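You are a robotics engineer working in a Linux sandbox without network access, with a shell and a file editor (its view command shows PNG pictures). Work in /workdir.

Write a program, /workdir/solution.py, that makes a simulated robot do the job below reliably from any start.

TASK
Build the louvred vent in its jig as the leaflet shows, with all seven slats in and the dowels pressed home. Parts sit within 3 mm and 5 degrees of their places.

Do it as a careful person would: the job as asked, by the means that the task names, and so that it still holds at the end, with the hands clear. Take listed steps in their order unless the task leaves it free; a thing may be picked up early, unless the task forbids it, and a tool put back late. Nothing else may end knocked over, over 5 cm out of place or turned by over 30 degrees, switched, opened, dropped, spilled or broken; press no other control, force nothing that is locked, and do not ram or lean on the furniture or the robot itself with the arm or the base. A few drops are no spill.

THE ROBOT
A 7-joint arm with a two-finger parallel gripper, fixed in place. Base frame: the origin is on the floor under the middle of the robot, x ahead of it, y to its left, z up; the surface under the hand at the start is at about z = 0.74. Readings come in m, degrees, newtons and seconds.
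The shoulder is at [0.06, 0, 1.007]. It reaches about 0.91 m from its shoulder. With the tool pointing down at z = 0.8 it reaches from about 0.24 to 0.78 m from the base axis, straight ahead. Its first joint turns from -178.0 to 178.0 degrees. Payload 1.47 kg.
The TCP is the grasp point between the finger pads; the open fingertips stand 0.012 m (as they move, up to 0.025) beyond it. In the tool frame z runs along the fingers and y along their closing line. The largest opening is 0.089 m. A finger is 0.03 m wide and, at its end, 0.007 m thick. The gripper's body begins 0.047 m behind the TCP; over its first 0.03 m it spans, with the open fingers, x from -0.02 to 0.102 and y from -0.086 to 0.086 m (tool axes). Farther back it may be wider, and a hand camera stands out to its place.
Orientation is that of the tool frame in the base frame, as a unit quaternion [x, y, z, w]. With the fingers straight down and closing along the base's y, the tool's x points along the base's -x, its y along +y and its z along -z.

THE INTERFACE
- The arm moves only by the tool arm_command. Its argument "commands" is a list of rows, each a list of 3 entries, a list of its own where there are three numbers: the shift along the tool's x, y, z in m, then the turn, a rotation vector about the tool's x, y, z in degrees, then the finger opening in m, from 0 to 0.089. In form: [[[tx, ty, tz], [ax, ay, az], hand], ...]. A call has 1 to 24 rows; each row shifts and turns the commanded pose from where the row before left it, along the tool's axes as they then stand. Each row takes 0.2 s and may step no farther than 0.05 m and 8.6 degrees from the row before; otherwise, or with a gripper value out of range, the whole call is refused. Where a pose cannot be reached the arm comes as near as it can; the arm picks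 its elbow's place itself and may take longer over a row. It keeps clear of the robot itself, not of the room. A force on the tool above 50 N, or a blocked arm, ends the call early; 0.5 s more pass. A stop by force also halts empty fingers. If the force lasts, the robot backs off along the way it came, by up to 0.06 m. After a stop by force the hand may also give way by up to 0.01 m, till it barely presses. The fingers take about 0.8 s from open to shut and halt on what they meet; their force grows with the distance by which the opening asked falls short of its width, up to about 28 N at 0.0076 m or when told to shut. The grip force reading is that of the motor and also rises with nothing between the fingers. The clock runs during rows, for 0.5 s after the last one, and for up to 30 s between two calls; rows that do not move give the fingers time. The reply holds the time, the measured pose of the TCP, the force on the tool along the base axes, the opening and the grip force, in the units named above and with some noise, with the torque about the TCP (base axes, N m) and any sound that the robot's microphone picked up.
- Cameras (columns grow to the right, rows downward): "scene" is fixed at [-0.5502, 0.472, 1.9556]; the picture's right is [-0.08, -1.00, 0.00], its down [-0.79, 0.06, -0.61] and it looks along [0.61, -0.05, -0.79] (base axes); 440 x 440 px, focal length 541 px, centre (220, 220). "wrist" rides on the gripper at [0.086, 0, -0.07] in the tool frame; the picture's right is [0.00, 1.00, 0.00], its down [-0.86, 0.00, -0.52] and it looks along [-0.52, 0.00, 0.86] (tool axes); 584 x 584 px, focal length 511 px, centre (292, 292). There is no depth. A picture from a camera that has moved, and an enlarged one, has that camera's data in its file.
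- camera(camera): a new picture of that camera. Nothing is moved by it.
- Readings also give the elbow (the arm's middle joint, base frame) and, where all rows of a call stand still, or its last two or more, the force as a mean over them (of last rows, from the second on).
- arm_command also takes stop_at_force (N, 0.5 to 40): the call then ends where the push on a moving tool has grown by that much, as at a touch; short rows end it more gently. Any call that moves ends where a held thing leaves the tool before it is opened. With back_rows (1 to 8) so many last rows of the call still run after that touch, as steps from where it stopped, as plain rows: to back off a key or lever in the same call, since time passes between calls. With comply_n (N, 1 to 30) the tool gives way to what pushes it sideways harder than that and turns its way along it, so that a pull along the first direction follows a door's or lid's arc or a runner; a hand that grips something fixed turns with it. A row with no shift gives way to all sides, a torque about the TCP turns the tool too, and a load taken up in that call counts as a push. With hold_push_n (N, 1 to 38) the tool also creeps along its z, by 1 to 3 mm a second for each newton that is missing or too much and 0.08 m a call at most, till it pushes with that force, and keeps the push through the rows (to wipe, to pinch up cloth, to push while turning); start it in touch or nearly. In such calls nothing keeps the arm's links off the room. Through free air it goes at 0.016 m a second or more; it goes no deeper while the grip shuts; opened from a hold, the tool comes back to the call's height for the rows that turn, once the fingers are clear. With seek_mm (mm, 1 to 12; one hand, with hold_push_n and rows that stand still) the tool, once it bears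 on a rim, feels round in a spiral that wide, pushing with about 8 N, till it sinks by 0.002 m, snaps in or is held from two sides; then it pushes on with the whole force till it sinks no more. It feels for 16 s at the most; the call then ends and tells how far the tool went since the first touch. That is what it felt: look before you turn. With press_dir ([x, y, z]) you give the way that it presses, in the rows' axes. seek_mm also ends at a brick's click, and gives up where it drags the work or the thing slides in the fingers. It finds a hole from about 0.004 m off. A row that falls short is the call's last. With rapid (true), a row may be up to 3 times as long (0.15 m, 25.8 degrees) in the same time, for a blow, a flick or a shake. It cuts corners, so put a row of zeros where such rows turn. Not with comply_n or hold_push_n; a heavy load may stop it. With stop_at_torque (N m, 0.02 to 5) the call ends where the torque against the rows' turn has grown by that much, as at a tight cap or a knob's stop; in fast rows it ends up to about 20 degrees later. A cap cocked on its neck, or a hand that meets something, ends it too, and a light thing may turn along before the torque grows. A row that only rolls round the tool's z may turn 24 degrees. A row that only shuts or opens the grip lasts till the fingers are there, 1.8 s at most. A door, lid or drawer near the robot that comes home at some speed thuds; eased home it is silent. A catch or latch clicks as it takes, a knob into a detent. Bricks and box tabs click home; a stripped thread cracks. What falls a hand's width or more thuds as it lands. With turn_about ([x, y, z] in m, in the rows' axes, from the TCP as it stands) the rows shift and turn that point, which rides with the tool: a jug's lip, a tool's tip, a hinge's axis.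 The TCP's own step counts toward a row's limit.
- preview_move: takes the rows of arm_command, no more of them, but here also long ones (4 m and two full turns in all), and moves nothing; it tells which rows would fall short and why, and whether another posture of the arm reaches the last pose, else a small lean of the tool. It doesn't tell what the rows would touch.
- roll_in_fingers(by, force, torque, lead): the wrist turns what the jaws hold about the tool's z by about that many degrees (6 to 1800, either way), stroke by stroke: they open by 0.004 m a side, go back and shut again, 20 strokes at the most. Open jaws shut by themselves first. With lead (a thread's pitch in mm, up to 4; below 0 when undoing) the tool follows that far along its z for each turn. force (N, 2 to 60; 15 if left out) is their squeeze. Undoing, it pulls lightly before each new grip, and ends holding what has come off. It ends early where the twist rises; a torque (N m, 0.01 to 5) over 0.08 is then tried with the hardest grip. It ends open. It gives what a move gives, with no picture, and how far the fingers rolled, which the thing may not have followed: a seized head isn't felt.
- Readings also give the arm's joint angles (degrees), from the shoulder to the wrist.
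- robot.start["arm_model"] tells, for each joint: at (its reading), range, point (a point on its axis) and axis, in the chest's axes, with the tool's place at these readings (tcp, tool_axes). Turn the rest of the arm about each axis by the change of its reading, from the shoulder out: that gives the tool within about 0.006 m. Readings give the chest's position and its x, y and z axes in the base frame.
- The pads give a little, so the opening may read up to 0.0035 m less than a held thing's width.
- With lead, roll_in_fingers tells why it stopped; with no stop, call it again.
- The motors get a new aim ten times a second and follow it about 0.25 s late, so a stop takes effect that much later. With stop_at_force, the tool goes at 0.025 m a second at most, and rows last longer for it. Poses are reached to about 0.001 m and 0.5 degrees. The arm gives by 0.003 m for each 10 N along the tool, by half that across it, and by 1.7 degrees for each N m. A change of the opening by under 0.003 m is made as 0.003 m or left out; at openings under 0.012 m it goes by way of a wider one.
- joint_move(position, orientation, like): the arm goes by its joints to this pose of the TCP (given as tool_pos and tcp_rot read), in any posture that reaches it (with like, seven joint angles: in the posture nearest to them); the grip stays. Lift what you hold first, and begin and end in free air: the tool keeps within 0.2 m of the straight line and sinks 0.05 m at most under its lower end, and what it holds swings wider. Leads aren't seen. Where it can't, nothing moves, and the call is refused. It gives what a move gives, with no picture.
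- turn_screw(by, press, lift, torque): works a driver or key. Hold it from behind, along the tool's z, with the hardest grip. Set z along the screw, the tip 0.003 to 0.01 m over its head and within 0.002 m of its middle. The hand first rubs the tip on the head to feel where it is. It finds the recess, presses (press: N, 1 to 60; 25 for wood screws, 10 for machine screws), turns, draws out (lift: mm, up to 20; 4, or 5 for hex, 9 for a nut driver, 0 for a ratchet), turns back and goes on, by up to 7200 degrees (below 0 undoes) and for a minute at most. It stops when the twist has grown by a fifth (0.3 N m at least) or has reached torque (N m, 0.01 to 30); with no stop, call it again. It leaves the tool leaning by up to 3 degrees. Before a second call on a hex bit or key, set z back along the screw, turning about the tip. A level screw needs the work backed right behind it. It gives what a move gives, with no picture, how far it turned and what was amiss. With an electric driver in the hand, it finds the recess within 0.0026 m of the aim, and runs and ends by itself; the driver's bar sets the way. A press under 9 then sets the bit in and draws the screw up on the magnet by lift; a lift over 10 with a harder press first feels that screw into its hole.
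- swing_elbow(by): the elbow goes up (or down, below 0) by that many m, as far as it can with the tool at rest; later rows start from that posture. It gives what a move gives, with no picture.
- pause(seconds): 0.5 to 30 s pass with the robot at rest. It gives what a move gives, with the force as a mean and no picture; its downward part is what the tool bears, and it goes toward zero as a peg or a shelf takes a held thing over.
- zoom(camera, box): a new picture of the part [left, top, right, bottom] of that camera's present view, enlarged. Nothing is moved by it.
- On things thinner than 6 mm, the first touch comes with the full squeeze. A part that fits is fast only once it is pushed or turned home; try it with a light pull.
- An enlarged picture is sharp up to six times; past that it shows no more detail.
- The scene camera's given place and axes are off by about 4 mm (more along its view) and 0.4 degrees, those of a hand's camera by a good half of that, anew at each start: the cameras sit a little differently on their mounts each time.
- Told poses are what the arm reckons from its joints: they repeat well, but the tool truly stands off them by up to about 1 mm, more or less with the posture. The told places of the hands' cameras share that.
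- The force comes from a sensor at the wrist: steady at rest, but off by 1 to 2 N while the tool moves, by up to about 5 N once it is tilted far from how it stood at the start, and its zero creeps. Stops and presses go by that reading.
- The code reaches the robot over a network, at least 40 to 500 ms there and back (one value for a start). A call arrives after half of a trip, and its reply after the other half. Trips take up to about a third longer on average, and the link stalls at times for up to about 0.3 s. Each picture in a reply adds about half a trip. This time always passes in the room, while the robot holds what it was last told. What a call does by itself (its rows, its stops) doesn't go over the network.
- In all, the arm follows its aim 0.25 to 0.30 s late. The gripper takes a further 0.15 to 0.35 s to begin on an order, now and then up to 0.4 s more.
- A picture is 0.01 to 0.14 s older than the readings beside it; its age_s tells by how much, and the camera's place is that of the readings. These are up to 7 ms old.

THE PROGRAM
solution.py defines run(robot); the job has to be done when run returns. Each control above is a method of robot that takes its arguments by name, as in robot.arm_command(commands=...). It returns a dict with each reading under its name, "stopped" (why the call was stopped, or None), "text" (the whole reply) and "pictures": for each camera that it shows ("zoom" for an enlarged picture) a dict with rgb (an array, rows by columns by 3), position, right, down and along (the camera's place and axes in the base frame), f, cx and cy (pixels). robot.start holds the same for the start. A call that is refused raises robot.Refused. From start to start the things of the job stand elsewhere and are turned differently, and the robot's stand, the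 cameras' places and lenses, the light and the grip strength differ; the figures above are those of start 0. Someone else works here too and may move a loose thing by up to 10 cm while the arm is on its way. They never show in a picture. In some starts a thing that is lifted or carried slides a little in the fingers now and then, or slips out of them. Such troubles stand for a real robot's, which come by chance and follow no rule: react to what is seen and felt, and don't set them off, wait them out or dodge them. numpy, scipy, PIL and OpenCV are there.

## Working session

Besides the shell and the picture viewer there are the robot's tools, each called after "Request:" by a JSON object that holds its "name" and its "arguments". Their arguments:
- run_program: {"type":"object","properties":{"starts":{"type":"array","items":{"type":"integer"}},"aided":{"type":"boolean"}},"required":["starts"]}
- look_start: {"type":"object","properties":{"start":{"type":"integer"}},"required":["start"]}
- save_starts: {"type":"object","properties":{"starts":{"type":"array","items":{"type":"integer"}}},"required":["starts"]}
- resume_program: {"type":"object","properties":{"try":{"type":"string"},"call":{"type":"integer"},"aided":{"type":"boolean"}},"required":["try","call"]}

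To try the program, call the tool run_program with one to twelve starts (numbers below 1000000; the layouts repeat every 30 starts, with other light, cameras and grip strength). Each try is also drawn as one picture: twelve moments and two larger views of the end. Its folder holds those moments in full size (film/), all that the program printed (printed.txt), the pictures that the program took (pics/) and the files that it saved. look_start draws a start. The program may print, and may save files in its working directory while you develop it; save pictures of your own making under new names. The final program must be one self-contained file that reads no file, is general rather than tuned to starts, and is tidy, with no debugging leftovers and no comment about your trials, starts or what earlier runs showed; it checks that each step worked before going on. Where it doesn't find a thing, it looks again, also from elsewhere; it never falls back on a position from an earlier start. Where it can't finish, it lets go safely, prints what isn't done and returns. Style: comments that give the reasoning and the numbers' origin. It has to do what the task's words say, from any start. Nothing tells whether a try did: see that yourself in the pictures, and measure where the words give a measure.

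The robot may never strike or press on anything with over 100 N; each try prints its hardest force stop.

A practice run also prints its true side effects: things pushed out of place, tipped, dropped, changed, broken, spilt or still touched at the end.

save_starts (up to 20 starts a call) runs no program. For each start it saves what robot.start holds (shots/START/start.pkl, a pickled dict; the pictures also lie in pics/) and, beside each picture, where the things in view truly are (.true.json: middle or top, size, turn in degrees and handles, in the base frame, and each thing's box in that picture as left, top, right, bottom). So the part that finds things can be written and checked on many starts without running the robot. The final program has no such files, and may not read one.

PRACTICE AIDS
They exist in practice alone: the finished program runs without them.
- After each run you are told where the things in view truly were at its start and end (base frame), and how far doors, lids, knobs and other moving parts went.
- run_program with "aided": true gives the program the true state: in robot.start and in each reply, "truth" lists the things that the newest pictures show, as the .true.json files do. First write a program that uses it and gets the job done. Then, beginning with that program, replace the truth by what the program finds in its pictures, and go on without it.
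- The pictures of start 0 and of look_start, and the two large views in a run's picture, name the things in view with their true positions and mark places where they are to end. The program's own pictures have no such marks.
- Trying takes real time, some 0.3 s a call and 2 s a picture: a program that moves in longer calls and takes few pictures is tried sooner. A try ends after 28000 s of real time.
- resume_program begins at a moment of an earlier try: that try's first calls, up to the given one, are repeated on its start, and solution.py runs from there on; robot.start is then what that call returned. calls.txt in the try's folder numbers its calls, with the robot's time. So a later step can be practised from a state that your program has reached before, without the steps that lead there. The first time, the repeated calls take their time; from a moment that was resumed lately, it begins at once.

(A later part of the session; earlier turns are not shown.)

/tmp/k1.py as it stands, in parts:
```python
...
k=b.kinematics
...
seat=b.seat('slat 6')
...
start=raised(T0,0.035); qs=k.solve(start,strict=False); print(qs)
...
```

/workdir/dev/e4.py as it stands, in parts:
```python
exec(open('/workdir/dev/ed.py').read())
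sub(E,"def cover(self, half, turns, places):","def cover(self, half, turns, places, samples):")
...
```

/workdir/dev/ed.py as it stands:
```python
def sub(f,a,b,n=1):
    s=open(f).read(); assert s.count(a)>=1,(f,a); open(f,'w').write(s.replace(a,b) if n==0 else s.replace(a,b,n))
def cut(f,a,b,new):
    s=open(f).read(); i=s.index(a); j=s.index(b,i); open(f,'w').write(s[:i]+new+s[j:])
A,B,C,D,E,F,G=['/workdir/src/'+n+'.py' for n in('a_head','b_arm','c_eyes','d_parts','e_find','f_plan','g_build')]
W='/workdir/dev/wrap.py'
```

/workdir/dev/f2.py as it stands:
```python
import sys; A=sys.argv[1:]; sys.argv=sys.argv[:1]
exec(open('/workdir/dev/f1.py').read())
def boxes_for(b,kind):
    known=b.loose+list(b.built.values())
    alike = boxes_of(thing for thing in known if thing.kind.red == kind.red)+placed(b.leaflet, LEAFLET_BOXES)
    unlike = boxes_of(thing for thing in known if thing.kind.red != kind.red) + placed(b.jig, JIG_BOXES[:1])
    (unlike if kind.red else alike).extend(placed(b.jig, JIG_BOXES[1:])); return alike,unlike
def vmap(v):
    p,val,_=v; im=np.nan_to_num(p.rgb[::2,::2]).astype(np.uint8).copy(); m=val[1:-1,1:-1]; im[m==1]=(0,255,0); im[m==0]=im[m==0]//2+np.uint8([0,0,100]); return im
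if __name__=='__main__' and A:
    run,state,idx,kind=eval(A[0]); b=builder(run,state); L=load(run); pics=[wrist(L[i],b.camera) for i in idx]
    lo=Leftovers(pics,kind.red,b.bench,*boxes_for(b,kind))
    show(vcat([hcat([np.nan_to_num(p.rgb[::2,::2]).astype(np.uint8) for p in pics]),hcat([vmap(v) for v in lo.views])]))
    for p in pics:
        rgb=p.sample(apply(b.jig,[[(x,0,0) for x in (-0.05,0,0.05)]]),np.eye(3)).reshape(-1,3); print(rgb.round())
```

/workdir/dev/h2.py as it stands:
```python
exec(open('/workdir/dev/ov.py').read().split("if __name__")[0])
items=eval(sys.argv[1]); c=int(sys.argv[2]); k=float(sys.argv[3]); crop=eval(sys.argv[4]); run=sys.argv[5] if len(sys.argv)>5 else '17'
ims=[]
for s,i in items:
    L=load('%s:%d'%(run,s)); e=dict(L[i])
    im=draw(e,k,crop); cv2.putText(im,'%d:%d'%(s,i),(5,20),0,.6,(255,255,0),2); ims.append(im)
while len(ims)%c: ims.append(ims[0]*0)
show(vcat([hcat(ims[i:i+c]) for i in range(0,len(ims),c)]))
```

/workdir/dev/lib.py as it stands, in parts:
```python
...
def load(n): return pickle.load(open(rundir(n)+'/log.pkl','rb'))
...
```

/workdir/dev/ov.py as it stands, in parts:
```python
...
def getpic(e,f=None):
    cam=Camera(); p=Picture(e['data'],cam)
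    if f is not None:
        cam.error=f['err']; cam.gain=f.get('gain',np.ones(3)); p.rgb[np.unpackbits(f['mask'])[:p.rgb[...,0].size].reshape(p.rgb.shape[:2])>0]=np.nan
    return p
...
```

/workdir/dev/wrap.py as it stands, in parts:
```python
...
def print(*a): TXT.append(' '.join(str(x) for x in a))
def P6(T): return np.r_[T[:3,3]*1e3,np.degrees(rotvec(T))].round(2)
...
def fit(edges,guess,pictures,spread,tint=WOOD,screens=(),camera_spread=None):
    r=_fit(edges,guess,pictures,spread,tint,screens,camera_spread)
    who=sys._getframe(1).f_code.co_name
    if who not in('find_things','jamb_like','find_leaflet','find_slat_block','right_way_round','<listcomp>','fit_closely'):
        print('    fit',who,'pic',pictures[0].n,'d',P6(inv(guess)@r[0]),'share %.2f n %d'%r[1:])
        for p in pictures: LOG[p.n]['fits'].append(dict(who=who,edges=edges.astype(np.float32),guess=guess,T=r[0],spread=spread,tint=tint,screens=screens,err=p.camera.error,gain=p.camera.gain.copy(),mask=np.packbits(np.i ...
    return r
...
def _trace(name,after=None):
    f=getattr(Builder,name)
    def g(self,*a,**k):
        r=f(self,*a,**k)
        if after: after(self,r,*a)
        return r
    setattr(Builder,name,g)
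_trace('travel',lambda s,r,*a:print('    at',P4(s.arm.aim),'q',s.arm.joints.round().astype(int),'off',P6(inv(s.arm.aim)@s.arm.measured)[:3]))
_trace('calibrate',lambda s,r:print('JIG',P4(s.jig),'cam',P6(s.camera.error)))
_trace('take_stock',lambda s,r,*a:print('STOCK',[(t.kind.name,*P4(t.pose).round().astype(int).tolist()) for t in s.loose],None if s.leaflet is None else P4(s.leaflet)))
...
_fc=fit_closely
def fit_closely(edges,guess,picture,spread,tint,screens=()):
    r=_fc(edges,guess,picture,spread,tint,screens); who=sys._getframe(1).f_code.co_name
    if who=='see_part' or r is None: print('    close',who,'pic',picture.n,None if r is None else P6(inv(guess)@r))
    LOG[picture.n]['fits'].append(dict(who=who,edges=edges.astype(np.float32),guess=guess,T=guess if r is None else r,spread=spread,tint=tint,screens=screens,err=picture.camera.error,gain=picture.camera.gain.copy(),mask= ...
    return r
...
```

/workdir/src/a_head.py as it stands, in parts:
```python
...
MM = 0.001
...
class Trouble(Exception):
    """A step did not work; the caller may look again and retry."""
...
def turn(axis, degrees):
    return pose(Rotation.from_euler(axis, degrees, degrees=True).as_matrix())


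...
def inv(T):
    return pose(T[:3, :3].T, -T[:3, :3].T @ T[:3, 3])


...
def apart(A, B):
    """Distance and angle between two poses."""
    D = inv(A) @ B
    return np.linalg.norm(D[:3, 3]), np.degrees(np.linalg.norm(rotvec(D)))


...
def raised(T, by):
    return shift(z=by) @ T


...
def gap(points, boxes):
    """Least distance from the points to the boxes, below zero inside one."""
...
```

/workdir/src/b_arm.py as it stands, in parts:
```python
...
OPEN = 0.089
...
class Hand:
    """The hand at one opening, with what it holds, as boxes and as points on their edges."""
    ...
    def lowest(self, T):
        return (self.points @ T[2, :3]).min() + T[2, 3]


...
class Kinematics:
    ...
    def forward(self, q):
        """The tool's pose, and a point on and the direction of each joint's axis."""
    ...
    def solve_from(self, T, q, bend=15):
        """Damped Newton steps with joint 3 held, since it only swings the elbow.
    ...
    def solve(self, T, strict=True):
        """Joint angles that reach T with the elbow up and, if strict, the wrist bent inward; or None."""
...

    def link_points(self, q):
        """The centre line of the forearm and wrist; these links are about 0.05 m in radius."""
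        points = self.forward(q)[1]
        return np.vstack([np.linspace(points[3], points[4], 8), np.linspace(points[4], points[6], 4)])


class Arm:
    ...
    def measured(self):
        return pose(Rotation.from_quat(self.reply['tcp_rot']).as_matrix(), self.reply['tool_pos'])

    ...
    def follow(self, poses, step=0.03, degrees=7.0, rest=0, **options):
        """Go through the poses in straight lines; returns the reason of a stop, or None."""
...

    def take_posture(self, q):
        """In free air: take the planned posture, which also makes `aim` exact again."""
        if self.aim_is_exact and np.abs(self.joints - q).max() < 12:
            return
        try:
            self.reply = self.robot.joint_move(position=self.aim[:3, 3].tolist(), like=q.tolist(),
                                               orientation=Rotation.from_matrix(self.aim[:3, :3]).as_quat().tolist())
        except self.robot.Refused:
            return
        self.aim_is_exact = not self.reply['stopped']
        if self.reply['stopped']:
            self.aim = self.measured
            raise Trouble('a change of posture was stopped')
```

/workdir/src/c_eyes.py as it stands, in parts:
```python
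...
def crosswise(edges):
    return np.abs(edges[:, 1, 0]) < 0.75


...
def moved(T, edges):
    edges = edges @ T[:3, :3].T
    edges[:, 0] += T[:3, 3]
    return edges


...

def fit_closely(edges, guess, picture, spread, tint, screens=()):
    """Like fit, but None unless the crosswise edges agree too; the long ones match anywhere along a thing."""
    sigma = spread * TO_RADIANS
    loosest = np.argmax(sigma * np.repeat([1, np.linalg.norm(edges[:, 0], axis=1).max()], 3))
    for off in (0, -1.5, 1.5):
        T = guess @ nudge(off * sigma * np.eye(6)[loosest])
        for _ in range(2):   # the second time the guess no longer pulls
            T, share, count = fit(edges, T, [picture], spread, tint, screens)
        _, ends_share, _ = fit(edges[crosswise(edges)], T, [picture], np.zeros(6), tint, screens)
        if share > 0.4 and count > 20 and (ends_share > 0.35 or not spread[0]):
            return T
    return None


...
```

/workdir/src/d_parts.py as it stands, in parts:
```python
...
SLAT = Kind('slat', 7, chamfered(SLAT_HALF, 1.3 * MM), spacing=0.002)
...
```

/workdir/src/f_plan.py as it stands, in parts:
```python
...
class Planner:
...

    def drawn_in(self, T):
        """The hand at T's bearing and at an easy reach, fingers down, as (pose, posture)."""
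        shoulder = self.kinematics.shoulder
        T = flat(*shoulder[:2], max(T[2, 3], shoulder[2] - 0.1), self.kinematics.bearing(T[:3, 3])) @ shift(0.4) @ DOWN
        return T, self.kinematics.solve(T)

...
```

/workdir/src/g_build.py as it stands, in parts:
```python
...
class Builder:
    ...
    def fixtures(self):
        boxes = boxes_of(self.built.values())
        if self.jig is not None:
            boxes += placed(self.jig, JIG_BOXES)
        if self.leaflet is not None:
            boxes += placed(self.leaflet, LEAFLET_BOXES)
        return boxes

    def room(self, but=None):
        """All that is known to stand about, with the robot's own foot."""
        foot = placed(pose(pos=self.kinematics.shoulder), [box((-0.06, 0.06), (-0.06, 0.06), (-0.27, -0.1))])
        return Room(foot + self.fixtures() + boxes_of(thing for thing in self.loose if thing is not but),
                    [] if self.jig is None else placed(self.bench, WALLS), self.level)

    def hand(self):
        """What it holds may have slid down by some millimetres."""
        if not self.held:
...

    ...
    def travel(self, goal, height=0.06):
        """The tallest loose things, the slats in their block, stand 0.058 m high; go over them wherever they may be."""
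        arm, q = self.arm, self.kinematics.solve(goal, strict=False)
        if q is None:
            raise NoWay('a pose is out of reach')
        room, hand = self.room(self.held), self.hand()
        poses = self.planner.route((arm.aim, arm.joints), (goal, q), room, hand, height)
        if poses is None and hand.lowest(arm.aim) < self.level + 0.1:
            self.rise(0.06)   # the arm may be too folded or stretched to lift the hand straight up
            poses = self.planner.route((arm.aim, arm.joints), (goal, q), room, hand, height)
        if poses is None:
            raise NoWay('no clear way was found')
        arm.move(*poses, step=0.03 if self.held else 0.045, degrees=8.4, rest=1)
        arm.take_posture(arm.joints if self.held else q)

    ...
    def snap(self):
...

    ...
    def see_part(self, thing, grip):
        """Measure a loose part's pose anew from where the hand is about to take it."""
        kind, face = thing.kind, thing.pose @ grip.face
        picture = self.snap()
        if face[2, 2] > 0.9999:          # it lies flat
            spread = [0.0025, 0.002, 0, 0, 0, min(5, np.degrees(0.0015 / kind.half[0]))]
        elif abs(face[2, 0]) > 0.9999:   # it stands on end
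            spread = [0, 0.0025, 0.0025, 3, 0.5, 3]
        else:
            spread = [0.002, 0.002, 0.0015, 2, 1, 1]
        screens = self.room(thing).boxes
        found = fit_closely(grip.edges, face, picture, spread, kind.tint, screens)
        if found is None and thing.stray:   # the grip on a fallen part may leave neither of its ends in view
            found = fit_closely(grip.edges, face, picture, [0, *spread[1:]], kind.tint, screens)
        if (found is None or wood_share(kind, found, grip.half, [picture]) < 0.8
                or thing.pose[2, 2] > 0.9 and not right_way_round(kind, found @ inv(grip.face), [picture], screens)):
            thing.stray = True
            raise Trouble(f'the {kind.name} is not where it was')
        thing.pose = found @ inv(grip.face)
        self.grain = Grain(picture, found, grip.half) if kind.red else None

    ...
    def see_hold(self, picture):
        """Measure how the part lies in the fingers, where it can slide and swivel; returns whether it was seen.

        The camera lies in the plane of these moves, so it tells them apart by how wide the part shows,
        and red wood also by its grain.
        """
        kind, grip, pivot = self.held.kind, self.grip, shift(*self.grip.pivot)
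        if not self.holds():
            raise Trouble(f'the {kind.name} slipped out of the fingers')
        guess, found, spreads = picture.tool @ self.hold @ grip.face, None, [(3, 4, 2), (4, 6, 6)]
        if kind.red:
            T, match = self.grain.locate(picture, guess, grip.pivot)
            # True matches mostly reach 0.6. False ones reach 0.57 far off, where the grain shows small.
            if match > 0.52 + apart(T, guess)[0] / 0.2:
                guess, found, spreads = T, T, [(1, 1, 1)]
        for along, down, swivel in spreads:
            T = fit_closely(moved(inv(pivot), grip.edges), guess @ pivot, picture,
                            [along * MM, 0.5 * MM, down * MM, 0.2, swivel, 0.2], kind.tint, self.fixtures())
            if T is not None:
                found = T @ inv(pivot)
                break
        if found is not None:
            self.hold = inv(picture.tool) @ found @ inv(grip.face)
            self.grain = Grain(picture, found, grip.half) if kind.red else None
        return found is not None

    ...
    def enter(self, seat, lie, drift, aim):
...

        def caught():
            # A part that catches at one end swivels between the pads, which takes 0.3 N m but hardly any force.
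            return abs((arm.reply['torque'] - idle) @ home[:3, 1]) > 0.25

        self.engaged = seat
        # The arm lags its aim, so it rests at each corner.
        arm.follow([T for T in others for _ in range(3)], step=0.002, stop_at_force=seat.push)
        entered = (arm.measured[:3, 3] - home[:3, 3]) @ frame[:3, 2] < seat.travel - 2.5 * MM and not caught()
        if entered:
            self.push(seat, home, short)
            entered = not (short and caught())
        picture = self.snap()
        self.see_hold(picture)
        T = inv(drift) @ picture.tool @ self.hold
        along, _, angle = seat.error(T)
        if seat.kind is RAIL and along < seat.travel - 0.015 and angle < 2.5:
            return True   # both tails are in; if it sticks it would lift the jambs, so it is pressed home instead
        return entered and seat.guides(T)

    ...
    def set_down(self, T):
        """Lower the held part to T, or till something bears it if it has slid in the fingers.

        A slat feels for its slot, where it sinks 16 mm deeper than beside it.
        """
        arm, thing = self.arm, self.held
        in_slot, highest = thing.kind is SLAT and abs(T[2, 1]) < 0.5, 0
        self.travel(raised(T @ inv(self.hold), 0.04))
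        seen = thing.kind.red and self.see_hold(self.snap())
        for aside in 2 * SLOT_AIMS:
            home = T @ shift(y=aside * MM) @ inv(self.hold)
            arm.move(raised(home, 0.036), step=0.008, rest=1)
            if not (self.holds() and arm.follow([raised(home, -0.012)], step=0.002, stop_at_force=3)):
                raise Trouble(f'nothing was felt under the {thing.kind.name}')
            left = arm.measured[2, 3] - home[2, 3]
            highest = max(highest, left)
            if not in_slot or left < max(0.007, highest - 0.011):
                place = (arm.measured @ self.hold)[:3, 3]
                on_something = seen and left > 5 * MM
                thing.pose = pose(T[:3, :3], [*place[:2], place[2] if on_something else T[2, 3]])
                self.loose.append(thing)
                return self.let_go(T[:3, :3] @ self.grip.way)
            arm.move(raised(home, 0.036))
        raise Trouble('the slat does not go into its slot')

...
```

```bash
cd /workdir && ls runs | tail -30 | tr '\n' ' '; cat > /tmp/c6.py <<'EOF'
import sys; RUNS=sys.argv[1:]; sys.argv=sys.argv[:1]
exec(open('/workdir/dev/f2.py').read())
exec(open('/workdir/dev/ov.py').read().split('if __name__')[0].split('read())')[1])
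for run in RUNS:
    L=load(run); out=''
    for n,e in enumerate(L):
        fs=[f for f in e['fits'] if f['who']=='see_hold' and f['tint'] is not None and len(f['tint'])==3]
        if not fs: continue
        f=fs[-1]; p=getpic(e,f); ed=f['edges'].astype(float)
        mid=(ed[:,0].max(0)+ed[:,0].min(0))/2
        r=[]
        for side in (1,-1):
            sel=~crosswise(ed)&((ed[:,0,1]-mid[1])*side>0)
            _,sh,c=fit(ed[sel],f['T'],[p],np.zeros(6),f['tint'],f['screens']); r.append(sh)
        _,sh,c=fit(ed,f['T'],[p],np.zeros(6),f['tint'],f['screens'])
        if min(r)<0.6: out+=' |%d %.2f %.2f all %.2f'%(n,*r,sh)
        else: out+=' .'
    print(run,out)
EOF
OMP_NUM_THREADS=1 python /tmp/c6.py 32:40 32:42 32:46 32:47 32:48 32:49 32:37 32:31 31:2 31:8 31:11 31:15
```

```text
026_start2 027_start0 027_start11 027_start4 027_start6 028_start6 029_start0 029_start13 029_start4 029_start6 030_start11 030_start15 030_start2 030_start3 030_start30 030_start5 030_start8 030_start9 031_start11 031_start15 031_start2 031_start8 032_start31 032_start37 032_start40 032_start42 032_start46 032_start47 032_start48 032_start49 32:40  . . . . . . . . . . . . . |63 0.04 0.78 all 0.44 |64 0.04 0.78 all 0.44 |65 0.07 0.85 all 0.50 |66 0.11 0.89 all 0.50 |67 0.07 0.89 all 0.49 . . . .
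32:42  . . . . . . . . . . . . . .
32:46  . . . . . . . . . . . . . .
32:47  . . . . . . . . . . . . . .
32:48  . . . . . . . . . . . . . .
32:49  . . . . . . . . . . . . . .
32:37  . . . . . . . . . . . . . .
32:31  . . . . . . . . . . . . . .
31:2  . . . . . . . . . . . . . .
31:8  |29 1.00 0.48 all 0.84 . . . . . . . . . . . . .
31:11  |30 1.00 0.33 all 0.86 . . . . . . . . . . . . .
31:15  . . . . . . . . . . . . . .
```

```bash
cd /workdir && cat > /tmp/c7.py <<'EOF'
import sys; RUNS=sys.argv[1:]; sys.argv=sys.argv[:1]
exec(open('/workdir/dev/f2.py').read())
exec(open('/workdir/dev/ov.py').read().split('if __name__')[0].split('read())')[1])
L=load('32:40')
for n in (62,63,64,65,66,67):
    e=L[n]; f=[f for f in e['fits'] if f['who']=='see_hold'][0]; p=getpic(e,f); ed=f['edges'].astype(float)
    for sw in (0,-10,-20,-30,-40,10,20):
        T=f['guess']@turn('y',sw)
        for _ in range(2): T,sh,c=fit(ed,T,[p],[.004,.0005,.006,.2,6,.2],f['tint'],f['screens'])
        _,es,_=fit(ed[crosswise(ed)],T,[p],np.zeros(6),f['tint'],f['screens'])
        print(n,sw,P6(inv(f['guess'])@T)[[0,2,4]],'%.2f %d ends %.2f'%(sh,c,es))
al=[]
for run in '32:40 32:42 32:46 32:47 32:48 32:49 32:37 32:31 31:2 31:8 31:11 31:15'.split():
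    L=load(run)
    for n,e in enumerate(L):
        fs=[f for f in e['fits'] if f['who']=='see_hold' and f['tint'] is not None and len(f['tint'])==3]
        if not fs: continue
        f=fs[-1]; p=getpic(e,f); al.append(fit(f['edges'].astype(float),f['T'],[p],np.zeros(6),f['tint'],f['screens'])[1])
print(np.sort(al)[:30])
EOF
OMP_NUM_THREADS=1 python /tmp/c7.py
```

```text
62 0 [ 2.68 -0.62  0.57] 0.98 84 ends 1.00
62 -10 [ 0.94  0.27 -9.01] 0.60 49 ends 0.75
62 -20 [  1.23   0.14 -15.37] 0.67 64 ends 0.83
62 -30 [  4.93   0.12 -18.03] 0.41 41 ends 0.33
62 -40 [ -7.96  -1.63 -35.07] 0.46 62 ends 0.42
62 10 [3.56 2.94 6.11] 0.97 83 ends 1.00
62 20 [ 0.56 -0.81 20.16] 0.60 52 ends 0.00
63 0 [ 0.97 -0.85  0.55] 0.44 38 ends 0.50
63 -10 [ -1.06   0.82 -12.2 ] 0.61 49 ends 0.75
63 -20 [ -0.51  -0.   -16.2 ] 0.62 50 ends 0.83
63 -30 [  2.47  -2.07 -25.91] 0.59 71 ends 0.56
63 -40 [  5.28   0.38 -33.66] 0.32 36 ends 0.26
63 10 [2.8  1.5  7.51] 0.45 40 ends 0.50
63 20 [ 5.44  3.62 13.84] 0.42 39 ends 0.50
64 0 [ 0.28 -0.78  0.23] 0.44 38 ends 0.50
64 -10 [-0.94 -1.71 -9.31] 0.54 45 ends 0.50
64 -20 [  3.72   2.7  -19.67] 0.74 75 ends 0.50
64 -30 [  0.15   2.22 -24.57] 0.61 57 ends 0.67
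64 -40 [  3.99   2.59 -33.68] 0.64 72 ends 0.38
64 10 [2.31 1.39 7.61] 0.42 38 ends 0.50
64 20 [ 4.98  3.66 14.02] 0.36 33 ends 0.50
65 0 [ 0.32 -0.93  0.26] 0.48 41 ends 0.50
65 -10 [-0.56 -2.85 -8.  ] 0.56 47 ends 0.50
65 -20 [ -0.36   1.44 -15.92] 0.79 66 ends 0.75
65 -30 [  1.86  -2.18 -26.01] 0.65 78 ends 0.56
65 -40 [  3.72   0.99 -32.35] 0.80 82 ends 0.48
65 10 [2.11 1.65 7.35] 0.47 42 ends 0.50
65 20 [ 4.96  3.57 13.97] 0.39 36 ends 0.50
66 0 [ 4.68  3.17 -3.44] 0.46 41 ends 0.50
66 -10 [ -1.32   2.88 -13.01] 0.90 74 ends 0.50
66 -20 [  4.46  -0.1  -18.39] 0.79 71 ends 0.50
66 -30 [  5.37   0.17 -19.94] 0.79 70 ends 0.17
66 -40 [  7.55   2.47 -32.27] 0.60 56 ends 0.39
66 10 [2.2  1.66 7.51] 0.44 40 ends 0.50
66 20 [9.26 6.19 9.78] 0.39 37 ends 0.50
67 0 [ 0.2  -0.72  0.07] 0.48 41 ends 0.50
67 -10 [ -1.55   0.35 -11.99] 0.90 74 ends 0.75
67 -20 [ -0.82   1.32 -20.26] 0.62 61 ends 0.67
67 -30 [  1.08   2.46 -27.46] 0.83 79 ends 0.67
67 -40 [  3.78  -0.78 -31.53] 0.68 82 ends 0.45
67 10 [1.98 1.88 7.18] 0.48 43 ends 0.50
67 20 [ 6.95  4.71 11.95] 0.34 32 ends 0.50
[0.4419 0.4419 0.4884 0.5    0.5    0.7683 0.8049 0.8293 0.8415 0.8415 0.8415 0.8452 0.8537 0.8571 0.8571 0.8659 0.8659 0.8659 0.8659 0.8659 0.8659 0.8659 0.8659 0.8659 0.8659 0.869  0.878  0.878
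 0.878  0.878 ]
```

```bash
cd /workdir && cat > /tmp/c8.py <<'EOF'
import re,glob,numpy as np
np.set_printoptions(precision=2,suppress=True,linewidth=200)
rows=[]
for f in sorted(glob.glob('/workdir/runs/03[0-2]_*/log.txt')):
    L=open(f).read().split('\n'); h=None; step=None; calls=[]
    for l in L:
        if l.startswith('JIG'): h=float(re.findall(r'[-\d.]+',l)[3])
        if l.startswith('STEP'): step=l.split(' call')[0]
        if 'fit see_frame' in l: calls=[]
        m=re.match(r'\s+call \d+ t \S+ F (\[.*?\]) M (\[.*?\]) w (\S+)',l)
        if m: calls.append((np.array(eval(m[1])),np.array(eval(m[2])),float(m[3])))
        if l.startswith('  entered') and 'slat' in step and h is not None and len(calls)>2:
            c,s=np.cos(np.radians(h)),np.sin(np.radians(h)); Rz=np.array([[c,-s,0],[s,c,0],[0,0,1]])
            z=Rz@np.array([-1,0,1])/2**.5; y=Rz@np.array([-1,0,-1])/2**.5
            F0,M0,w0=calls[0]
            a,b=calls[1],calls[-1]
            rows.append((f.split('/')[-2],step,l.split()[1],(a[0]-F0)@z,(a[1]-M0)@y,(b[0]-F0)@z,(b[1]-M0)@y,(b[2]-w0)*1e3,len(calls)))
ok=np.array([r[3:] for r in rows if r[2]=='True']); print(len(ok))
for i,n in enumerate(['F1','M1','F2','M2','dw']): print(n,np.sort(np.abs(ok[:,i]))[-12:])
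for r in rows:
    if r[2]!='True' or abs(r[4])>.15 or abs(r[6])>.17: print(*r[:3],np.array(r[3:]))
EOF
python /tmp/c8.py
```

```text
124
F1 [1.34 1.4  1.44 1.49 1.5  1.55 1.76 1.77 1.82 1.87 1.93 2.09]
M1 [0.08 0.08 0.08 0.08 0.08 0.09 0.09 0.1  0.1  0.11 0.15 0.15]
F2 [1.63 1.7  1.84 1.86 1.96 2.09 2.1  2.34 2.36 2.62 2.95 7.  ]
M2 [0.11 0.11 0.12 0.12 0.13 0.13 0.14 0.18 0.18 0.18 0.18 0.21]
dw [0.5 0.5 0.5 0.5 0.5 0.6 0.6 0.6 0.7 0.7 0.7 0.7]
030_start11 STEP 5 slat 2 False [ 0.28  0.07 -0.    0.08  0.    4.  ]
030_start11 STEP 6 slat 3 False [ 1.13 -0.01 -0.28 -0.04  0.    4.  ]
030_start11 STEP 6 slat 3 False [ 0.07 -0.01  2.05  0.01  0.    6.  ]
030_start11 STEP 7 slat 4 False [-0.07  0.01  1.63  0.08  0.4   7.  ]
030_start11 STEP 7 slat 4 False [-0.28  0.02  1.41  0.07  0.    5.  ]
030_start11 STEP 7 slat 4 False [ 0.28 -0.    0.42 -0.01  0.    4.  ]
030_start11 STEP 7 slat 4 False [-0.85 -0.06 -0.14 -0.08  0.    4.  ]
030_start11 STEP 7 slat 4 False [ 3.25 -0.21  6.86 -0.16  0.4   4.  ]
030_start11 STEP 7 slat 4 True [ 0.    0.01  7.   -0.18  0.4   5.  ]
030_start11 STEP 7 slat 4 False [-0.21  0.   -2.05  0.3   0.4   4.  ]
030_start11 STEP 7 slat 4 False [ 0.   -0.01 -1.06  0.13  0.4   4.  ]
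030_start11 STEP 7 slat 4 False [-0.07  0.01 -0.35  0.07  0.4   4.  ]
030_start11 STEP 7 slat 4 False [-0.64 -0.01 -0.99  0.06  0.4   4.  ]
030_start11 STEP 7 slat 4 False [-0.28 -0.01 -1.98  0.08  0.    5.  ]
030_start11 STEP 7 slat 4 False [-0.42  0.    7.57 -0.14  0.    3.  ]
030_start11 STEP 7 slat 4 False [-0.42 -0.01  1.34 -0.07  2.8   6.  ]
030_start15 STEP 5 slat 2 False [ 0.07 -0.    0.14  0.01  0.    5.  ]
030_start15 STEP 7 slat 4 False [-0.14 -0.01  0.07  0.01  0.    6.  ]
030_start15 STEP 7 slat 4 False [ 0.07 -0.02  8.2  -0.33  0.5   5.  ]
030_start15 STEP 7 slat 4 False [ 0.07 -0.01  7.14 -0.31  0.5   5.  ]
030_start15 STEP 7 slat 4 False [ 0.07 -0.    7.78 -0.35  0.5   6.  ]
030_start15 STEP 7 slat 4 False [ 0.    0.01  8.13 -0.36  0.5   6.  ]
030_start15 STEP 7 slat 4 False [ 0.21 -0.01 -0.07 -0.01  0.    4.  ]
030_start15 STEP 7 slat 4 False [ 7.35 -0.37  7.14 -0.37  0.5   3.  ]
030_start15 STEP 7 slat 4 False [ 7.21 -0.33  7.35 -0.33  0.5   3.  ]
030_start15 STEP 7 slat 4 False [ 7.56 -0.36  7.21 -0.36  0.5   3.  ]
030_start15 STEP 7 slat 4 False [ 8.41 -0.32  8.06 -0.33  0.5   3.  ]
030_start15 STEP 7 slat 4 False [ 7.   -0.37  6.65 -0.35  0.5   3.  ]
030_start15 STEP 7 slat 4 False [ 7.85 -0.33  7.56 -0.31  0.5   3.  ]
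030_start15 STEP 7 slat 4 False [ 7.63 -0.38  7.35 -0.37  0.5   3.  ]
030_start30 STEP 6 slat 3 True [ 2.09 -0.15  0.62 -0.07  0.5   4.  ]
030_start5 STEP 8 slat 5 True [-0.13 -0.02  0.93 -0.18  0.4   5.  ]
030_start8 STEP 4 slat 1 False [ 0.4   0.02  0.73 -0.    0.4   4.  ]
030_start8 STEP 4 slat 1 False [ 1.96  0.01 11.2   0.02  0.    5.  ]
030_start8 STEP 4 slat 1 False [ 0.88  0.04  1.36 -0.    0.4   4.  ]
030_start8 STEP 4 slat 1 False [0.95 0.05 1.41 0.07 0.4  4.  ]
030_start8 STEP 4 slat 1 False [-0.32  0.03 13.42  0.07  0.9   5.  ]
030_start8 STEP 4 slat 1 False [ 2.13 -0.04  1.4  -0.01  0.4   4.  ]
030_start8 STEP 4 slat 1 False [ 4.88 -0.3   4.75 -0.26  0.4   3.  ]
030_start8 STEP 4 slat 1 False [1.56 0.04 1.57 0.03 0.4  4.  ]
030_start8 STEP 4 slat 1 False [2.26 0.01 0.59 0.02 0.4  6.  ]
030_start8 STEP 4 slat 1 False [1.01 0.08 1.95 0.08 0.4  5.  ]
030_start8 STEP 4 slat 1 False [ 0.5  -0.01  1.47 -0.    0.4   5.  ]
030_start8 STEP 4 slat 1 False [2.79 0.02 0.96 0.06 0.4  7.  ]
030_start8 STEP 4 slat 1 False [ 1.3   0.01  1.13 -0.1   0.4   6.  ]
030_start8 STEP 4 slat 1 False [ 2.65  0.13  1.21 -0.    0.4   6.  ]
030_start8 STEP 4 slat 1 False [ 4.63 -0.21  5.63 -0.19  0.4   4.  ]
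030_start8 STEP 4 slat 1 False [ 7.41  0.13  0.61 -0.13  0.4   5.  ]
030_start8 STEP 4 slat 1 False [ 1.89 -0.12  1.5   0.04  0.4   4.  ]
030_start8 STEP 4 slat 1 False [ 2.68 -0.04  1.44 -0.1   0.    6.  ]
030_start8 STEP 4 slat 1 False [ 2.07 -0.    1.71  0.03  0.4   4.  ]
030_start8 STEP 4 slat 1 False [2.72 0.02 1.33 0.09 0.4  4.  ]
030_start8 STEP 4 slat 1 False [0.92 0.03 1.96 0.03 0.4  5.  ]
030_start8 STEP 4 slat 1 False [1.12 0.05 0.96 0.04 0.4  4.  ]
030_start8 STEP 4 slat 1 False [ 5.17 -0.33  4.71 -0.33  0.4   3.  ]
030_start8 STEP 4 slat 1 False [ 0.35  0.02  0.88 -0.04  0.4   4.  ]
030_start8 STEP 4 slat 1 False [ 2.61 -0.04  1.22  0.06  0.4   5.  ]
030_start8 STEP 4 slat 1 False [11.33  0.18  2.98  0.01  0.    6.  ]
030_start8 STEP 4 slat 1 False [ 3.63 -0.02  3.22  0.05  0.4   4.  ]
030_start8 STEP 4 slat 1 False [2.16 0.07 1.69 0.06 0.4  5.  ]
030_start8 STEP 4 slat 1 False [2.32 0.07 0.03 0.05 0.4  6.  ]
030_start8 STEP 4 slat 1 False [0.82 0.06 0.9  0.03 0.4  5.  ]
030_start8 STEP 4 slat 1 False [0.39 0.1  0.99 0.08 0.4  6.  ]
030_start8 STEP 4 slat 1 False [ 2.22  0.06  1.27 -0.05  0.4   6.  ]
030_start8 STEP 4 slat 1 False [ 0.88  0.06 12.27  0.15  0.4   4.  ]
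030_start8 STEP 4 slat 1 False [6.22 0.36 5.72 0.33 0.4  3.  ]
030_start8 STEP 4 slat 1 False [ 0.06 -0.05  8.17  0.    0.4   6.  ]
030_start8 STEP 4 slat 1 False [ 3.74 -0.02  1.83  0.07  0.    6.  ]
030_start8 STEP 4 slat 1 False [1.46 0.11 0.44 0.06 0.4  5.  ]
030_start8 STEP 4 slat 1 False [0.28 0.04 0.57 0.04 0.4  5.  ]
030_start8 STEP 4 slat 1 False [1.09 0.04 0.87 0.08 0.4  5.  ]
030_start8 STEP 4 slat 1 False [1.22 0.   0.74 0.04 0.4  4.  ]
030_start8 STEP 4 slat 1 False [ 4.78 -0.17  5.23 -0.23  0.4   4.  ]
030_start8 STEP 4 slat 1 False [ 1.01 -0.12  5.92 -0.29  0.4   4.  ]
030_start8 STEP 4 slat 1 False [ 3.54 -0.01  1.62  0.02  0.4   6.  ]
030_start8 STEP 4 slat 1 False [1.5  0.   0.83 0.02 0.4  5.  ]
030_start8 STEP 4 slat 1 False [ 0.34 -0.02  0.78 -0.04  0.4   5.  ]
030_start8 STEP 4 slat 1 False [ 0.94 -0.02  0.49  0.01  0.4   5.  ]
030_start8 STEP 4 slat 1 False [ 2.09 -0.03  1.1  -0.02  0.4   5.  ]
030_start8 STEP 4 slat 1 False [ 1.32  0.05  6.83 -0.26  0.4   3.  ]
030_start8 STEP 4 slat 1 False [1.88 0.12 1.53 0.1  0.4  7.  ]
030_start8 STEP 4 slat 1 False [1.57 0.06 1.8  0.05 0.4  7.  ]
030_start8 STEP 4 slat 1 False [ 5.64 -0.3   4.83 -0.31  0.4   3.  ]
030_start8 STEP 4 slat 1 False [1.61 0.04 1.33 0.12 0.4  5.  ]
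030_start8 STEP 4 slat 1 False [ 2.53 -0.01  1.99  0.07  0.4   6.  ]
030_start8 STEP 4 slat 1 False [1.68 0.01 4.28 0.3  0.   3.  ]
030_start8 STEP 4 slat 1 False [-0.11  0.01 -1.96  0.19  0.    3.  ]
030_start8 STEP 4 slat 1 False [5.21 0.25 4.58 0.28 0.4  3.  ]
030_start8 STEP 4 slat 1 False [ 2.3  -0.03  0.91  0.1   0.4   6.  ]
030_start8 STEP 4 slat 1 False [ 1.86 -0.03  1.51 -0.07  0.4   6.  ]
030_start8 STEP 4 slat 1 False [1.35 0.12 0.02 0.13 0.4  5.  ]
030_start8 STEP 4 slat 1 False [-0.09  0.05  0.56 -0.    0.4   5.  ]
030_start8 STEP 4 slat 1 False [ 1.31 -0.15  2.13 -0.06  0.    5.  ]
030_start8 STEP 4 slat 1 False [ 2.95 -0.25  3.66 -0.14  0.    4.  ]
030_start8 STEP 4 slat 1 False [ 2.23 -0.11  5.   -0.35  0.4   4.  ]
031_start2 STEP 7 slat 4 True [ 1.77 -0.08  1.   -0.18  0.3   4.  ]
032_start40 STEP 7 slat 4 True [ 0.28 -0.08  0.28 -0.18  0.    4.  ]
032_start40 STEP 8 slat 5 False [ 1.27 -0.18 -0.92 -0.27  0.    4.  ]
032_start40 STEP 9 slat 6 False [3.68 0.21 5.37 0.25 0.4  5.  ]
032_start40 STEP 9 slat 6 False [-0.    0.04  3.75  0.35  0.    4.  ]
032_start47 STEP 6 slat 3 True [-0.   -0.02  0.22 -0.21  0.4   6.  ]
```

```bash
cd /workdir && cat > /tmp/e.py <<'EOF'
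exec(open('/workdir/dev/ed.py').read())
cut(B,"    def take_posture(self, q):","            raise Trouble('a change of posture was stopped')",'''    def take_posture(self, q, leeway=0.0):
        """In free air: take the planned posture, which also makes `aim` exact again.

        On its way by the joints the hand strays from its pose, so it goes in steps that keep that within the leeway.
        """
        for _ in range(6):
            if self.aim_is_exact and np.abs(self.joints - q).max() < 12:
                return
            like = self.kinematics.toward(self.joints, q, leeway)
            try:
                self.reply = self.robot.joint_move(position=self.aim[:3, 3].tolist(), like=like.tolist(),
                                                   orientation=Rotation.from_matrix(self.aim[:3, :3]).as_quat().tolist())
            except self.robot.Refused:
                return
            self.aim_is_exact = not self.reply['stopped']
            if self.reply['stopped']:
                self.aim = self.measured
    ''')
sub(B,'''    def link_points(self, q):''','''    def toward(self, start, goal, leeway):
        """A posture on the way to goal, for the same pose, that the joints reach with the hand straying by less than leeway."""
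        T = self.forward(start)[0]
        for share in (1, 0.5, 0.25, 0.12):
            q = self.solve_from(T, start + share * (goal - start), bend=0)
            if q is not None and all(np.dot(apart(T, self.forward(step)[0]), (1, np.radians(0.15))) < leeway
                                     for step in np.linspace(start, q, 7)):   # the hand spans 0.15 m
                return q
        return start

    def link_points(self, q):''')
sub(G,"arm.take_posture(arm.joints if self.held else q)","arm.take_posture(arm.joints if self.held else q, min(room.gap(goal, hand), hand.lowest(goal) - self.level) / 2)")
EOF
python /tmp/e.py; sed -n '/def take_posture/,$p' src/b_arm.py; grep -n "def gap" -A14 src/a_head.py
```

```text
    def take_posture(self, q, leeway=0.0):
        """In free air: take the planned posture, which also makes `aim` exact again.

        On its way by the joints the hand strays from its pose, so it goes in steps that keep that within the leeway.
        """
        for _ in range(6):
            if self.aim_is_exact and np.abs(self.joints - q).max() < 12:
                return
            like = self.kinematics.toward(self.joints, q, leeway)
            try:
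                self.reply = self.robot.joint_move(position=self.aim[:3, 3].tolist(), like=like.tolist(),
                                                   orientation=Rotation.from_matrix(self.aim[:3, :3]).as_quat().tolist())
            except self.robot.Refused:
                return
            self.aim_is_exact = not self.reply['stopped']
            if self.reply['stopped']:
                self.aim = self.measured
                raise Trouble('a change of posture was stopped')
121:def gap(points, boxes):
122-    """Least distance from the points to the boxes, below zero inside one."""
123-    middle = points.mean(0)
124-    reach = np.linalg.norm(points - middle, axis=1).max()
125-    least = 0.05
126-    for B, half in boxes:
127-        if np.linalg.norm(np.maximum(np.abs((middle - B[:3, 3]) @ B[:3, :3]) - half, 0)) - reach > max(least, 0):
128-            continue
129-        out = np.abs((points - B[:3, 3]) @ B[:3, :3]) - half
130-        least = min(least, (np.linalg.norm(np.maximum(out, 0), axis=1) + np.minimum(out.max(1), 0)).min())
131-    return least
132-
133-
134-def first_hit(eye, rays, boxes):
135-    """How far along each ray, in its own lengths, it first meets a box; infinite if it meets none."""
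```

```bash
cd /workdir && cp src_bak30/b_arm.py src/b_arm.py && cp src_bak30/g_build.py src/g_build.py && diff -r src src_bak30; cat > /tmp/e.py <<'EOF'
exec(open('/workdir/dev/ed.py').read())
sub(B,'''        """In free air: take the planned posture, which also makes `aim` exact again."""
        if self.aim_is_exact and np.abs(self.joints - q).max() < 12:
            return
''','''        """In free air: take that posture by the joints, which also makes `aim` exact again."""
        if self.aim_is_exact and np.abs(self.joints - q).max() < 3:
            return
''')
sub(F,'''    def drawn_in(self, T):''','''    def swing(self, start, goal, room, hand):
        """Postures that lead from start to goal at one pose; or just start, if that is near enough or there is no way.

        Between two postures the hand strays from its pose, by some centimetres for a wide swing of the elbow.
        So the steps are short enough for it to keep half of its room and, near the work, its height.
        """
        kinematics = self.kinematics
        T = kinematics.forward(start)[0]
        least, lowest = room.gap(T, hand) / 2, min(hand.lowest(T) - 0.003, room.level + 0.15)

        def clear(a, b):
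            for q in np.linspace(a, b, int(np.abs(b - a).max() / 4) + 3):
                strayed = kinematics.forward(q)[0]
                if (room.gap(strayed, hand) < least or hand.lowest(strayed) < lowest
                        or gap(kinematics.link_points(q), room.boxes) < 0.045):
                    return False
            return True

        for count in (1, 2, 4, 8) * int(np.abs(goal - start).max() > 12):
            steps = [kinematics.solve_from(T, q, bend=0) for q in np.linspace(start, goal, count + 1)[1:]]
            if all(q is not None for q in steps) and all(clear(a, b) for a, b in zip([start] + steps, steps)):
                return steps
        return [start]

    def drawn_in(self, T):''')
sub(G,"        arm.take_posture(arm.joints if self.held else q)\n","""        for step in self.planner.swing(arm.joints, arm.joints if self.held else q, room, hand):
            arm.take_posture(step)
""")
# slat hold
sub(C,'''def fit_closely(edges, guess, picture, spread, tint, screens=()):
    """Like fit, but None unless the crosswise edges agree too; the long ones match anywhere along a thing."""''','''def fit_closely(edges, guess, picture, spread, tint, screens=(), least=0.4):
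    """Like fit, but None unless that share agrees, and the crosswise edges too; the long ones match anywhere along a thing."""''')
sub(C,"if share > 0.4 and count > 20 and (ends_share","if share > least and count > 20 and (ends_share")
sub(G,'''        for along, down, swivel in spreads:
            T = fit_closely(moved(inv(pivot), grip.edges), guess @ pivot, picture,
                            [along * MM, 0.5 * MM, down * MM, 0.2, swivel, 0.2], kind.tint, self.fixtures())''','''        least = 0.65 if kind is SLAT else 0.4   # one long edge, which gives 0.5, also fits a slat that has swivelled
        for along, down, swivel in spreads:
            T = fit_closely(moved(inv(pivot), grip.edges), guess @ pivot, picture,
                            [along * MM, 0.5 * MM, down * MM, 0.2, swivel, 0.2], kind.tint, self.fixtures(), least)''')
sub(G,'''        def caught():
            # A part that catches at one end swivels between the pads, which takes 0.3 N m but hardly any force.
            return abs((arm.reply['torque'] - idle) @ home[:3, 1]) > 0.25
''','''        def caught(limit):
            # A part that catches at one end swivels between the pads, which takes 0.2 to 0.4 N m but hardly any force.
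            return abs((arm.reply['torque'] - idle) @ home[:3, 1]) > limit
''')
sub(G,'''        entered = (arm.measured[:3, 3] - home[:3, 3]) @ frame[:3, 2] < seat.travel - 2.5 * MM and not caught()
''','''        entered = ((arm.measured[:3, 3] - home[:3, 3]) @ frame[:3, 2] < seat.travel - 2.5 * MM
                   and not caught(0.18 if seat.kind is SLAT else 0.25))
''')
sub(G,"entered = not (short and caught())","entered = not (short and caught(0.25))")
sub(G,'''        picture = self.snap()
        self.see_hold(picture)
        T = inv(drift)''','''        picture = self.snap()
        if not self.see_hold(picture) and seat.kind is SLAT:
            return False
        T = inv(drift)''')
sub(G,'''        A slat feels for its slot, where it sinks 16 mm deeper than beside it.
''','''        A slat feels for its slot, where it sinks 16 mm deeper than beside it; 8 N also set it straight in the fingers.
''')
sub(G,"arm.follow([raised(home, -0.012)], step=0.002, stop_at_force=3)):","arm.follow([raised(home, -0.012)], step=0.002, stop_at_force=8 if in_slot else 3)):")
sub(W,"def fit_closely(edges,guess,picture,spread,tint,screens=()):\n    r=_fc(edges,guess,picture,spread,tint,screens)","def fit_closely(edges,guess,picture,spread,tint,screens=(),least=0.4):\n    r=_fc(edges,guess,picture,spread,tint,screens,least)")
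sub(W,"_trace('calibrate'","""_sw=Planner.swing
def _swing(s,start,goal,room,hand):
    r=_sw(s,start,goal,room,hand)
    if len(r)>1 or np.abs(r[-1]-goal).max()>12 or np.abs(start-goal).max()>60: print('    SWING',len(r),start.round(),goal.round(),r[-1].round())
    return r
Planner.swing=_swing
_trace('calibrate'""")
EOF
python /tmp/e.py; cat >> /tmp/k1.py <<'EOF'
t=time.time(); print(b.planner.swing(q,k.solve(over,strict=False),b.room(),Hand(OPEN)),time.time()-t)
EOF
OMP_NUM_THREADS=1 python /tmp/k1.py | tail -3; cat dev/lib.py | head -12
```

```text
[ 501.36  -64.29  827.08 -103.46] [ 65.  47. -56. 116. -17.  63. 125.]
[491.79 -58.46 803.39  82.05 -91.54  40.51]
[array([ 58.9033,  42.0991, -49.1216, 115.6488, -24.7708,  65.4608, 130.2427]), array([ 52.7775,  38.2088, -42.1042, 115.1446, -30.4126,  67.8883, 134.3647]), array([ 46.5905,  35.3722, -35.0868, 114.6812, -34.9344,  70.2639, 137.6049]), array([ 40.3609,  33.3142, -28.0695, 114.2582, -38.71  ,  72.5617, 140.255 ]), array([ 34.1047,  31.8631, -21.0521, 113.8692, -41.9784,  74.7942, 142.4996]), array([ 27.8369,  30.9105, -14.0347, 113.507 , -44.9002,  76.9887, 144.4606]), array([ 21.5723,  30.3901,  -7.0174, 113.1651, -47.59  ,  79.1789, 146.2224]), array([ 15.3257,  30.264 ,   0.    , 112.84  , -50.1345,  81.4018, 147.8464])] 0.16524171829223633
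import glob,pickle,sys,time,json
for f in sorted(glob.glob('/workdir/src/*.py')): exec(compile(open(f).read(),f,'exec'))
np.set_printoptions(precision=3,suppress=True,linewidth=200)
sys.path.insert(0,'/workdir/dev')
from meas import hcat,vcat,show,grid
def rundir(n): return glob.glob('/workdir/runs/%03d_start%s'%(int(str(n).split(':')[0]),(str(n).split(':')+['*'])[1]))[0]
def load(n): return pickle.load(open(rundir(n)+'/log.pkl','rb'))
def P6(T): return np.r_[T[:3,3]*1e3,np.degrees(rotvec(T))].round(2)
def P4(T): return np.r_[T[:3,3]*1e3,heading(T[:3,0])].round(2)
def overlay(pic,items,k=1,crop=None):
    im=u8(pic.rgb)
    im=cv2.resize(im,None,fx=k,fy=k,interpolation=cv2.INTER_CUBIC)
```

```bash
cd /workdir && grep -H "Trouble\|entered False" runs/03[12]_*/log.txt | cut -c1-140; n=$(grep -n "not seen in the fingers" runs/032_start46/log.txt | cut -d: -f1); sed -n "$((n-14)),$((n+3))p" runs/032_start46/log.txt | cut -c1-170
```

```text
runs/031_start11/log.txt:  entered False aim (0, 0) drift [0. 0. 0. 0.]
runs/031_start11/log.txt:Trouble: the part slipped out of the fingers.
runs/031_start15/log.txt:Trouble: the left jamb is not where it was.
runs/031_start15/log.txt:  entered False aim (0, 0) drift [0. 0. 0. 0.]
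runs/031_start2/log.txt:Trouble: the left jamb is not where it was.
runs/031_start8/log.txt:Trouble: the part slipped out of the fingers.
runs/031_start8/log.txt:Trouble: the part slipped out of the fingers.
runs/032_start31/log.txt:Trouble: the part slipped out of the fingers.
runs/032_start31/log.txt:Trouble: the part slipped out of the fingers.
runs/032_start40/log.txt:Trouble: the right jamb is not where it was.
runs/032_start40/log.txt:  entered False aim (0, 0) drift [ 0.73 -1.24 -1.35 -0.08]
runs/032_start40/log.txt:  entered False aim (0, 0) drift [ 0.82 -1.21 -1.18 -0.07]
runs/032_start40/log.txt:  entered False aim (0, 0) drift [ 0.81 -1.17 -0.99 -0.04]
runs/032_start40/log.txt:Trouble: the slat 6 is not seen in its place.
runs/032_start40/log.txt:Trouble: a change of posture was stopped.
runs/032_start40/log.txt:Trouble: the part slipped out of the fingers.
runs/032_start42/log.txt:Trouble: the left jamb is not where it was.
runs/032_start42/log.txt:  entered False aim (0, 0) drift [-0.01  0.14 -0.12  0.01]
runs/032_start46/log.txt:Trouble: the cover strip is not seen in the fingers.
runs/032_start47/log.txt:Trouble: the part slipped out of the fingers.
runs/032_start47/log.txt:Trouble: the part slipped out of the fingers.
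runs/032_start47/log.txt:Trouble: the part slipped out of the fingers.
runs/032_start47/log.txt:  entered False aim (0, 0) drift [ 0.55 -0.26 -0.26  0.01]
runs/032_start49/log.txt:Trouble: the left jamb is not where it was.
  frame [('left jamb', array([ 0.1, 81.9, 23. , -0.1])), ('right jamb', array([ -0.1, -82. ,  23. ,  -0. ]))]
    fit see_seated pic 69 d [ 0.09  0.05 -0.21 -0.   -0.   -0.  ] share 0.89 n 39
  checked, left -0.1
STEP 15 left strip call 533 t 1225.6 real 1973
    at [199.  543.6 831.3  49.7] q [ 74  26   2 105  -1  49  26] off [ 0.34 -0.22 -0.5 ]
    close see_part pic 70 [-0.55  0.68  0.    0.    0.    0.21]
    call 538 t 1239.5 F [-0.3, -0.6, 0.0] M [0.09, -0.06, 0.03] w 0.0441 
    call 540 t 1243.8 F [-0.3, -0.5, -1.2] M [0.05, -0.04, 0.02] w 0.0339 
  picked cover strip grip [ 40.    0.   19.8 180.    0.    0. ] cost 0.8 w 0.0339
    at [253.9 507.7 852.9  45.1] q [ 69  21   1 109   0  50  24] off [-0.21 -0.26  0.6 ]
    grain 0.60 [20.5   2.53 -2.4 ]
    close see_hold pic 71 None
    close see_hold pic 71 None
    hold pic 71 False [0. 0. 0. 0.]
Trouble: the cover strip is not seen in the fingers.
  recover call 542 w 0.0339 [253.6 507.7 852.3  45.2] [ 69.  21.   1. 109.  -0.  50.  24.]
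    at [197.8 543.5 805.9  49.9] q [ 73  29   3 106  -2  45  27] off [-0.3  -0.02  0.1 ]
    grain 0.58 [14.76  1.6  -2.92]
```

```bash
cd /workdir && n=$(grep -n "not seen in the fingers" runs/032_start46/log.txt | cut -d: -f1); sed -n "$((n+3)),$((n+40))p" runs/032_start46/log.txt | grep -v " at \[\|STOCK" | cut -c1-130; python dev/h2.py '[(46,70),(46,71),(46,73)]' 3 1.0 None 32
```

```text
    grain 0.58 [14.76  1.6  -2.92]
    close see_hold pic 73 None
    close see_hold pic 73 None
    hold pic 73 False [0. 0. 0. 0.]
    call 549 t 1262.7 F [0.2, -1.0, 0.4] M [-0.01, 0.08, 0.04] w 0.0339 stopped in row 20: the force on the tool changed by as muc
  set down [171.7 513.1 746.5  49.9]
    call 553 t 1270.6 F [-0.6, -0.6, -0.2] M [0.09, -0.09, 0.02] w 0.0403 
TAKE stock pic 74 ['cover strip']
STEP 15 left strip call 571 t 1308.6 real 2060
    call 573 t 1320.2 F [0.1, -0.5, -0.4] M [0.08, 0.0, 0.02] w 0.0884 
    close see_part pic 82 [0.2  1.09 0.   0.   0.   0.08]
    call 577 t 1328.7 F [0.0, -0.7, -0.6] M [0.11, -0.02, 0.03] w 0.0435 
    call 579 t 1332.8 F [0.0, -0.7, -1.2] M [0.12, -0.02, 0.03] w 0.0339 
  picked cover strip grip [ 40.    0.   19.8 180.    0.    0. ] cost 0.8 w 0.0339
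    grain 0.93 [ 0.13 -0.56  0.09]
    hold pic 83 True [ 0.   -0.17 -1.14  0.34]
    fit see_frame pic 83 d [ 0.5   0.68 -0.09  0.    0.    0.  ] share 0.80 n 41
    call 582 t 1340.1 F [0.1, -1.0, -1.2] M [0.18, -0.01, 0.03] w 0.0339 
    call 583 t 1342.8 F [-0.3, -0.7, -0.9] M [0.12, -0.08, 0.03] w 0.0339 
    call 584 t 1344.8 F [0.0, -0.8, 0.3] M [0.01, 0.06, 0.04] w 0.0339 
    grain 0.90 [-0.3  -0.2   0.43]
    hold pic 84 True [ 0.06  0.08 -0.12  0.27]
    seat error -0.5 0.4 0.3
  entered True aim (0, 0) drift [ 0.84  0.13 -0.09  0.  ]
    fit look_into_jig pic 85 d [0. 0. 0. 0. 0. 0.] share 0.00 n 0
    fit look_into_jig pic 85 d [ 0.54 -0.11  0.    0.    0.    0.03] share 0.91 n 171
```

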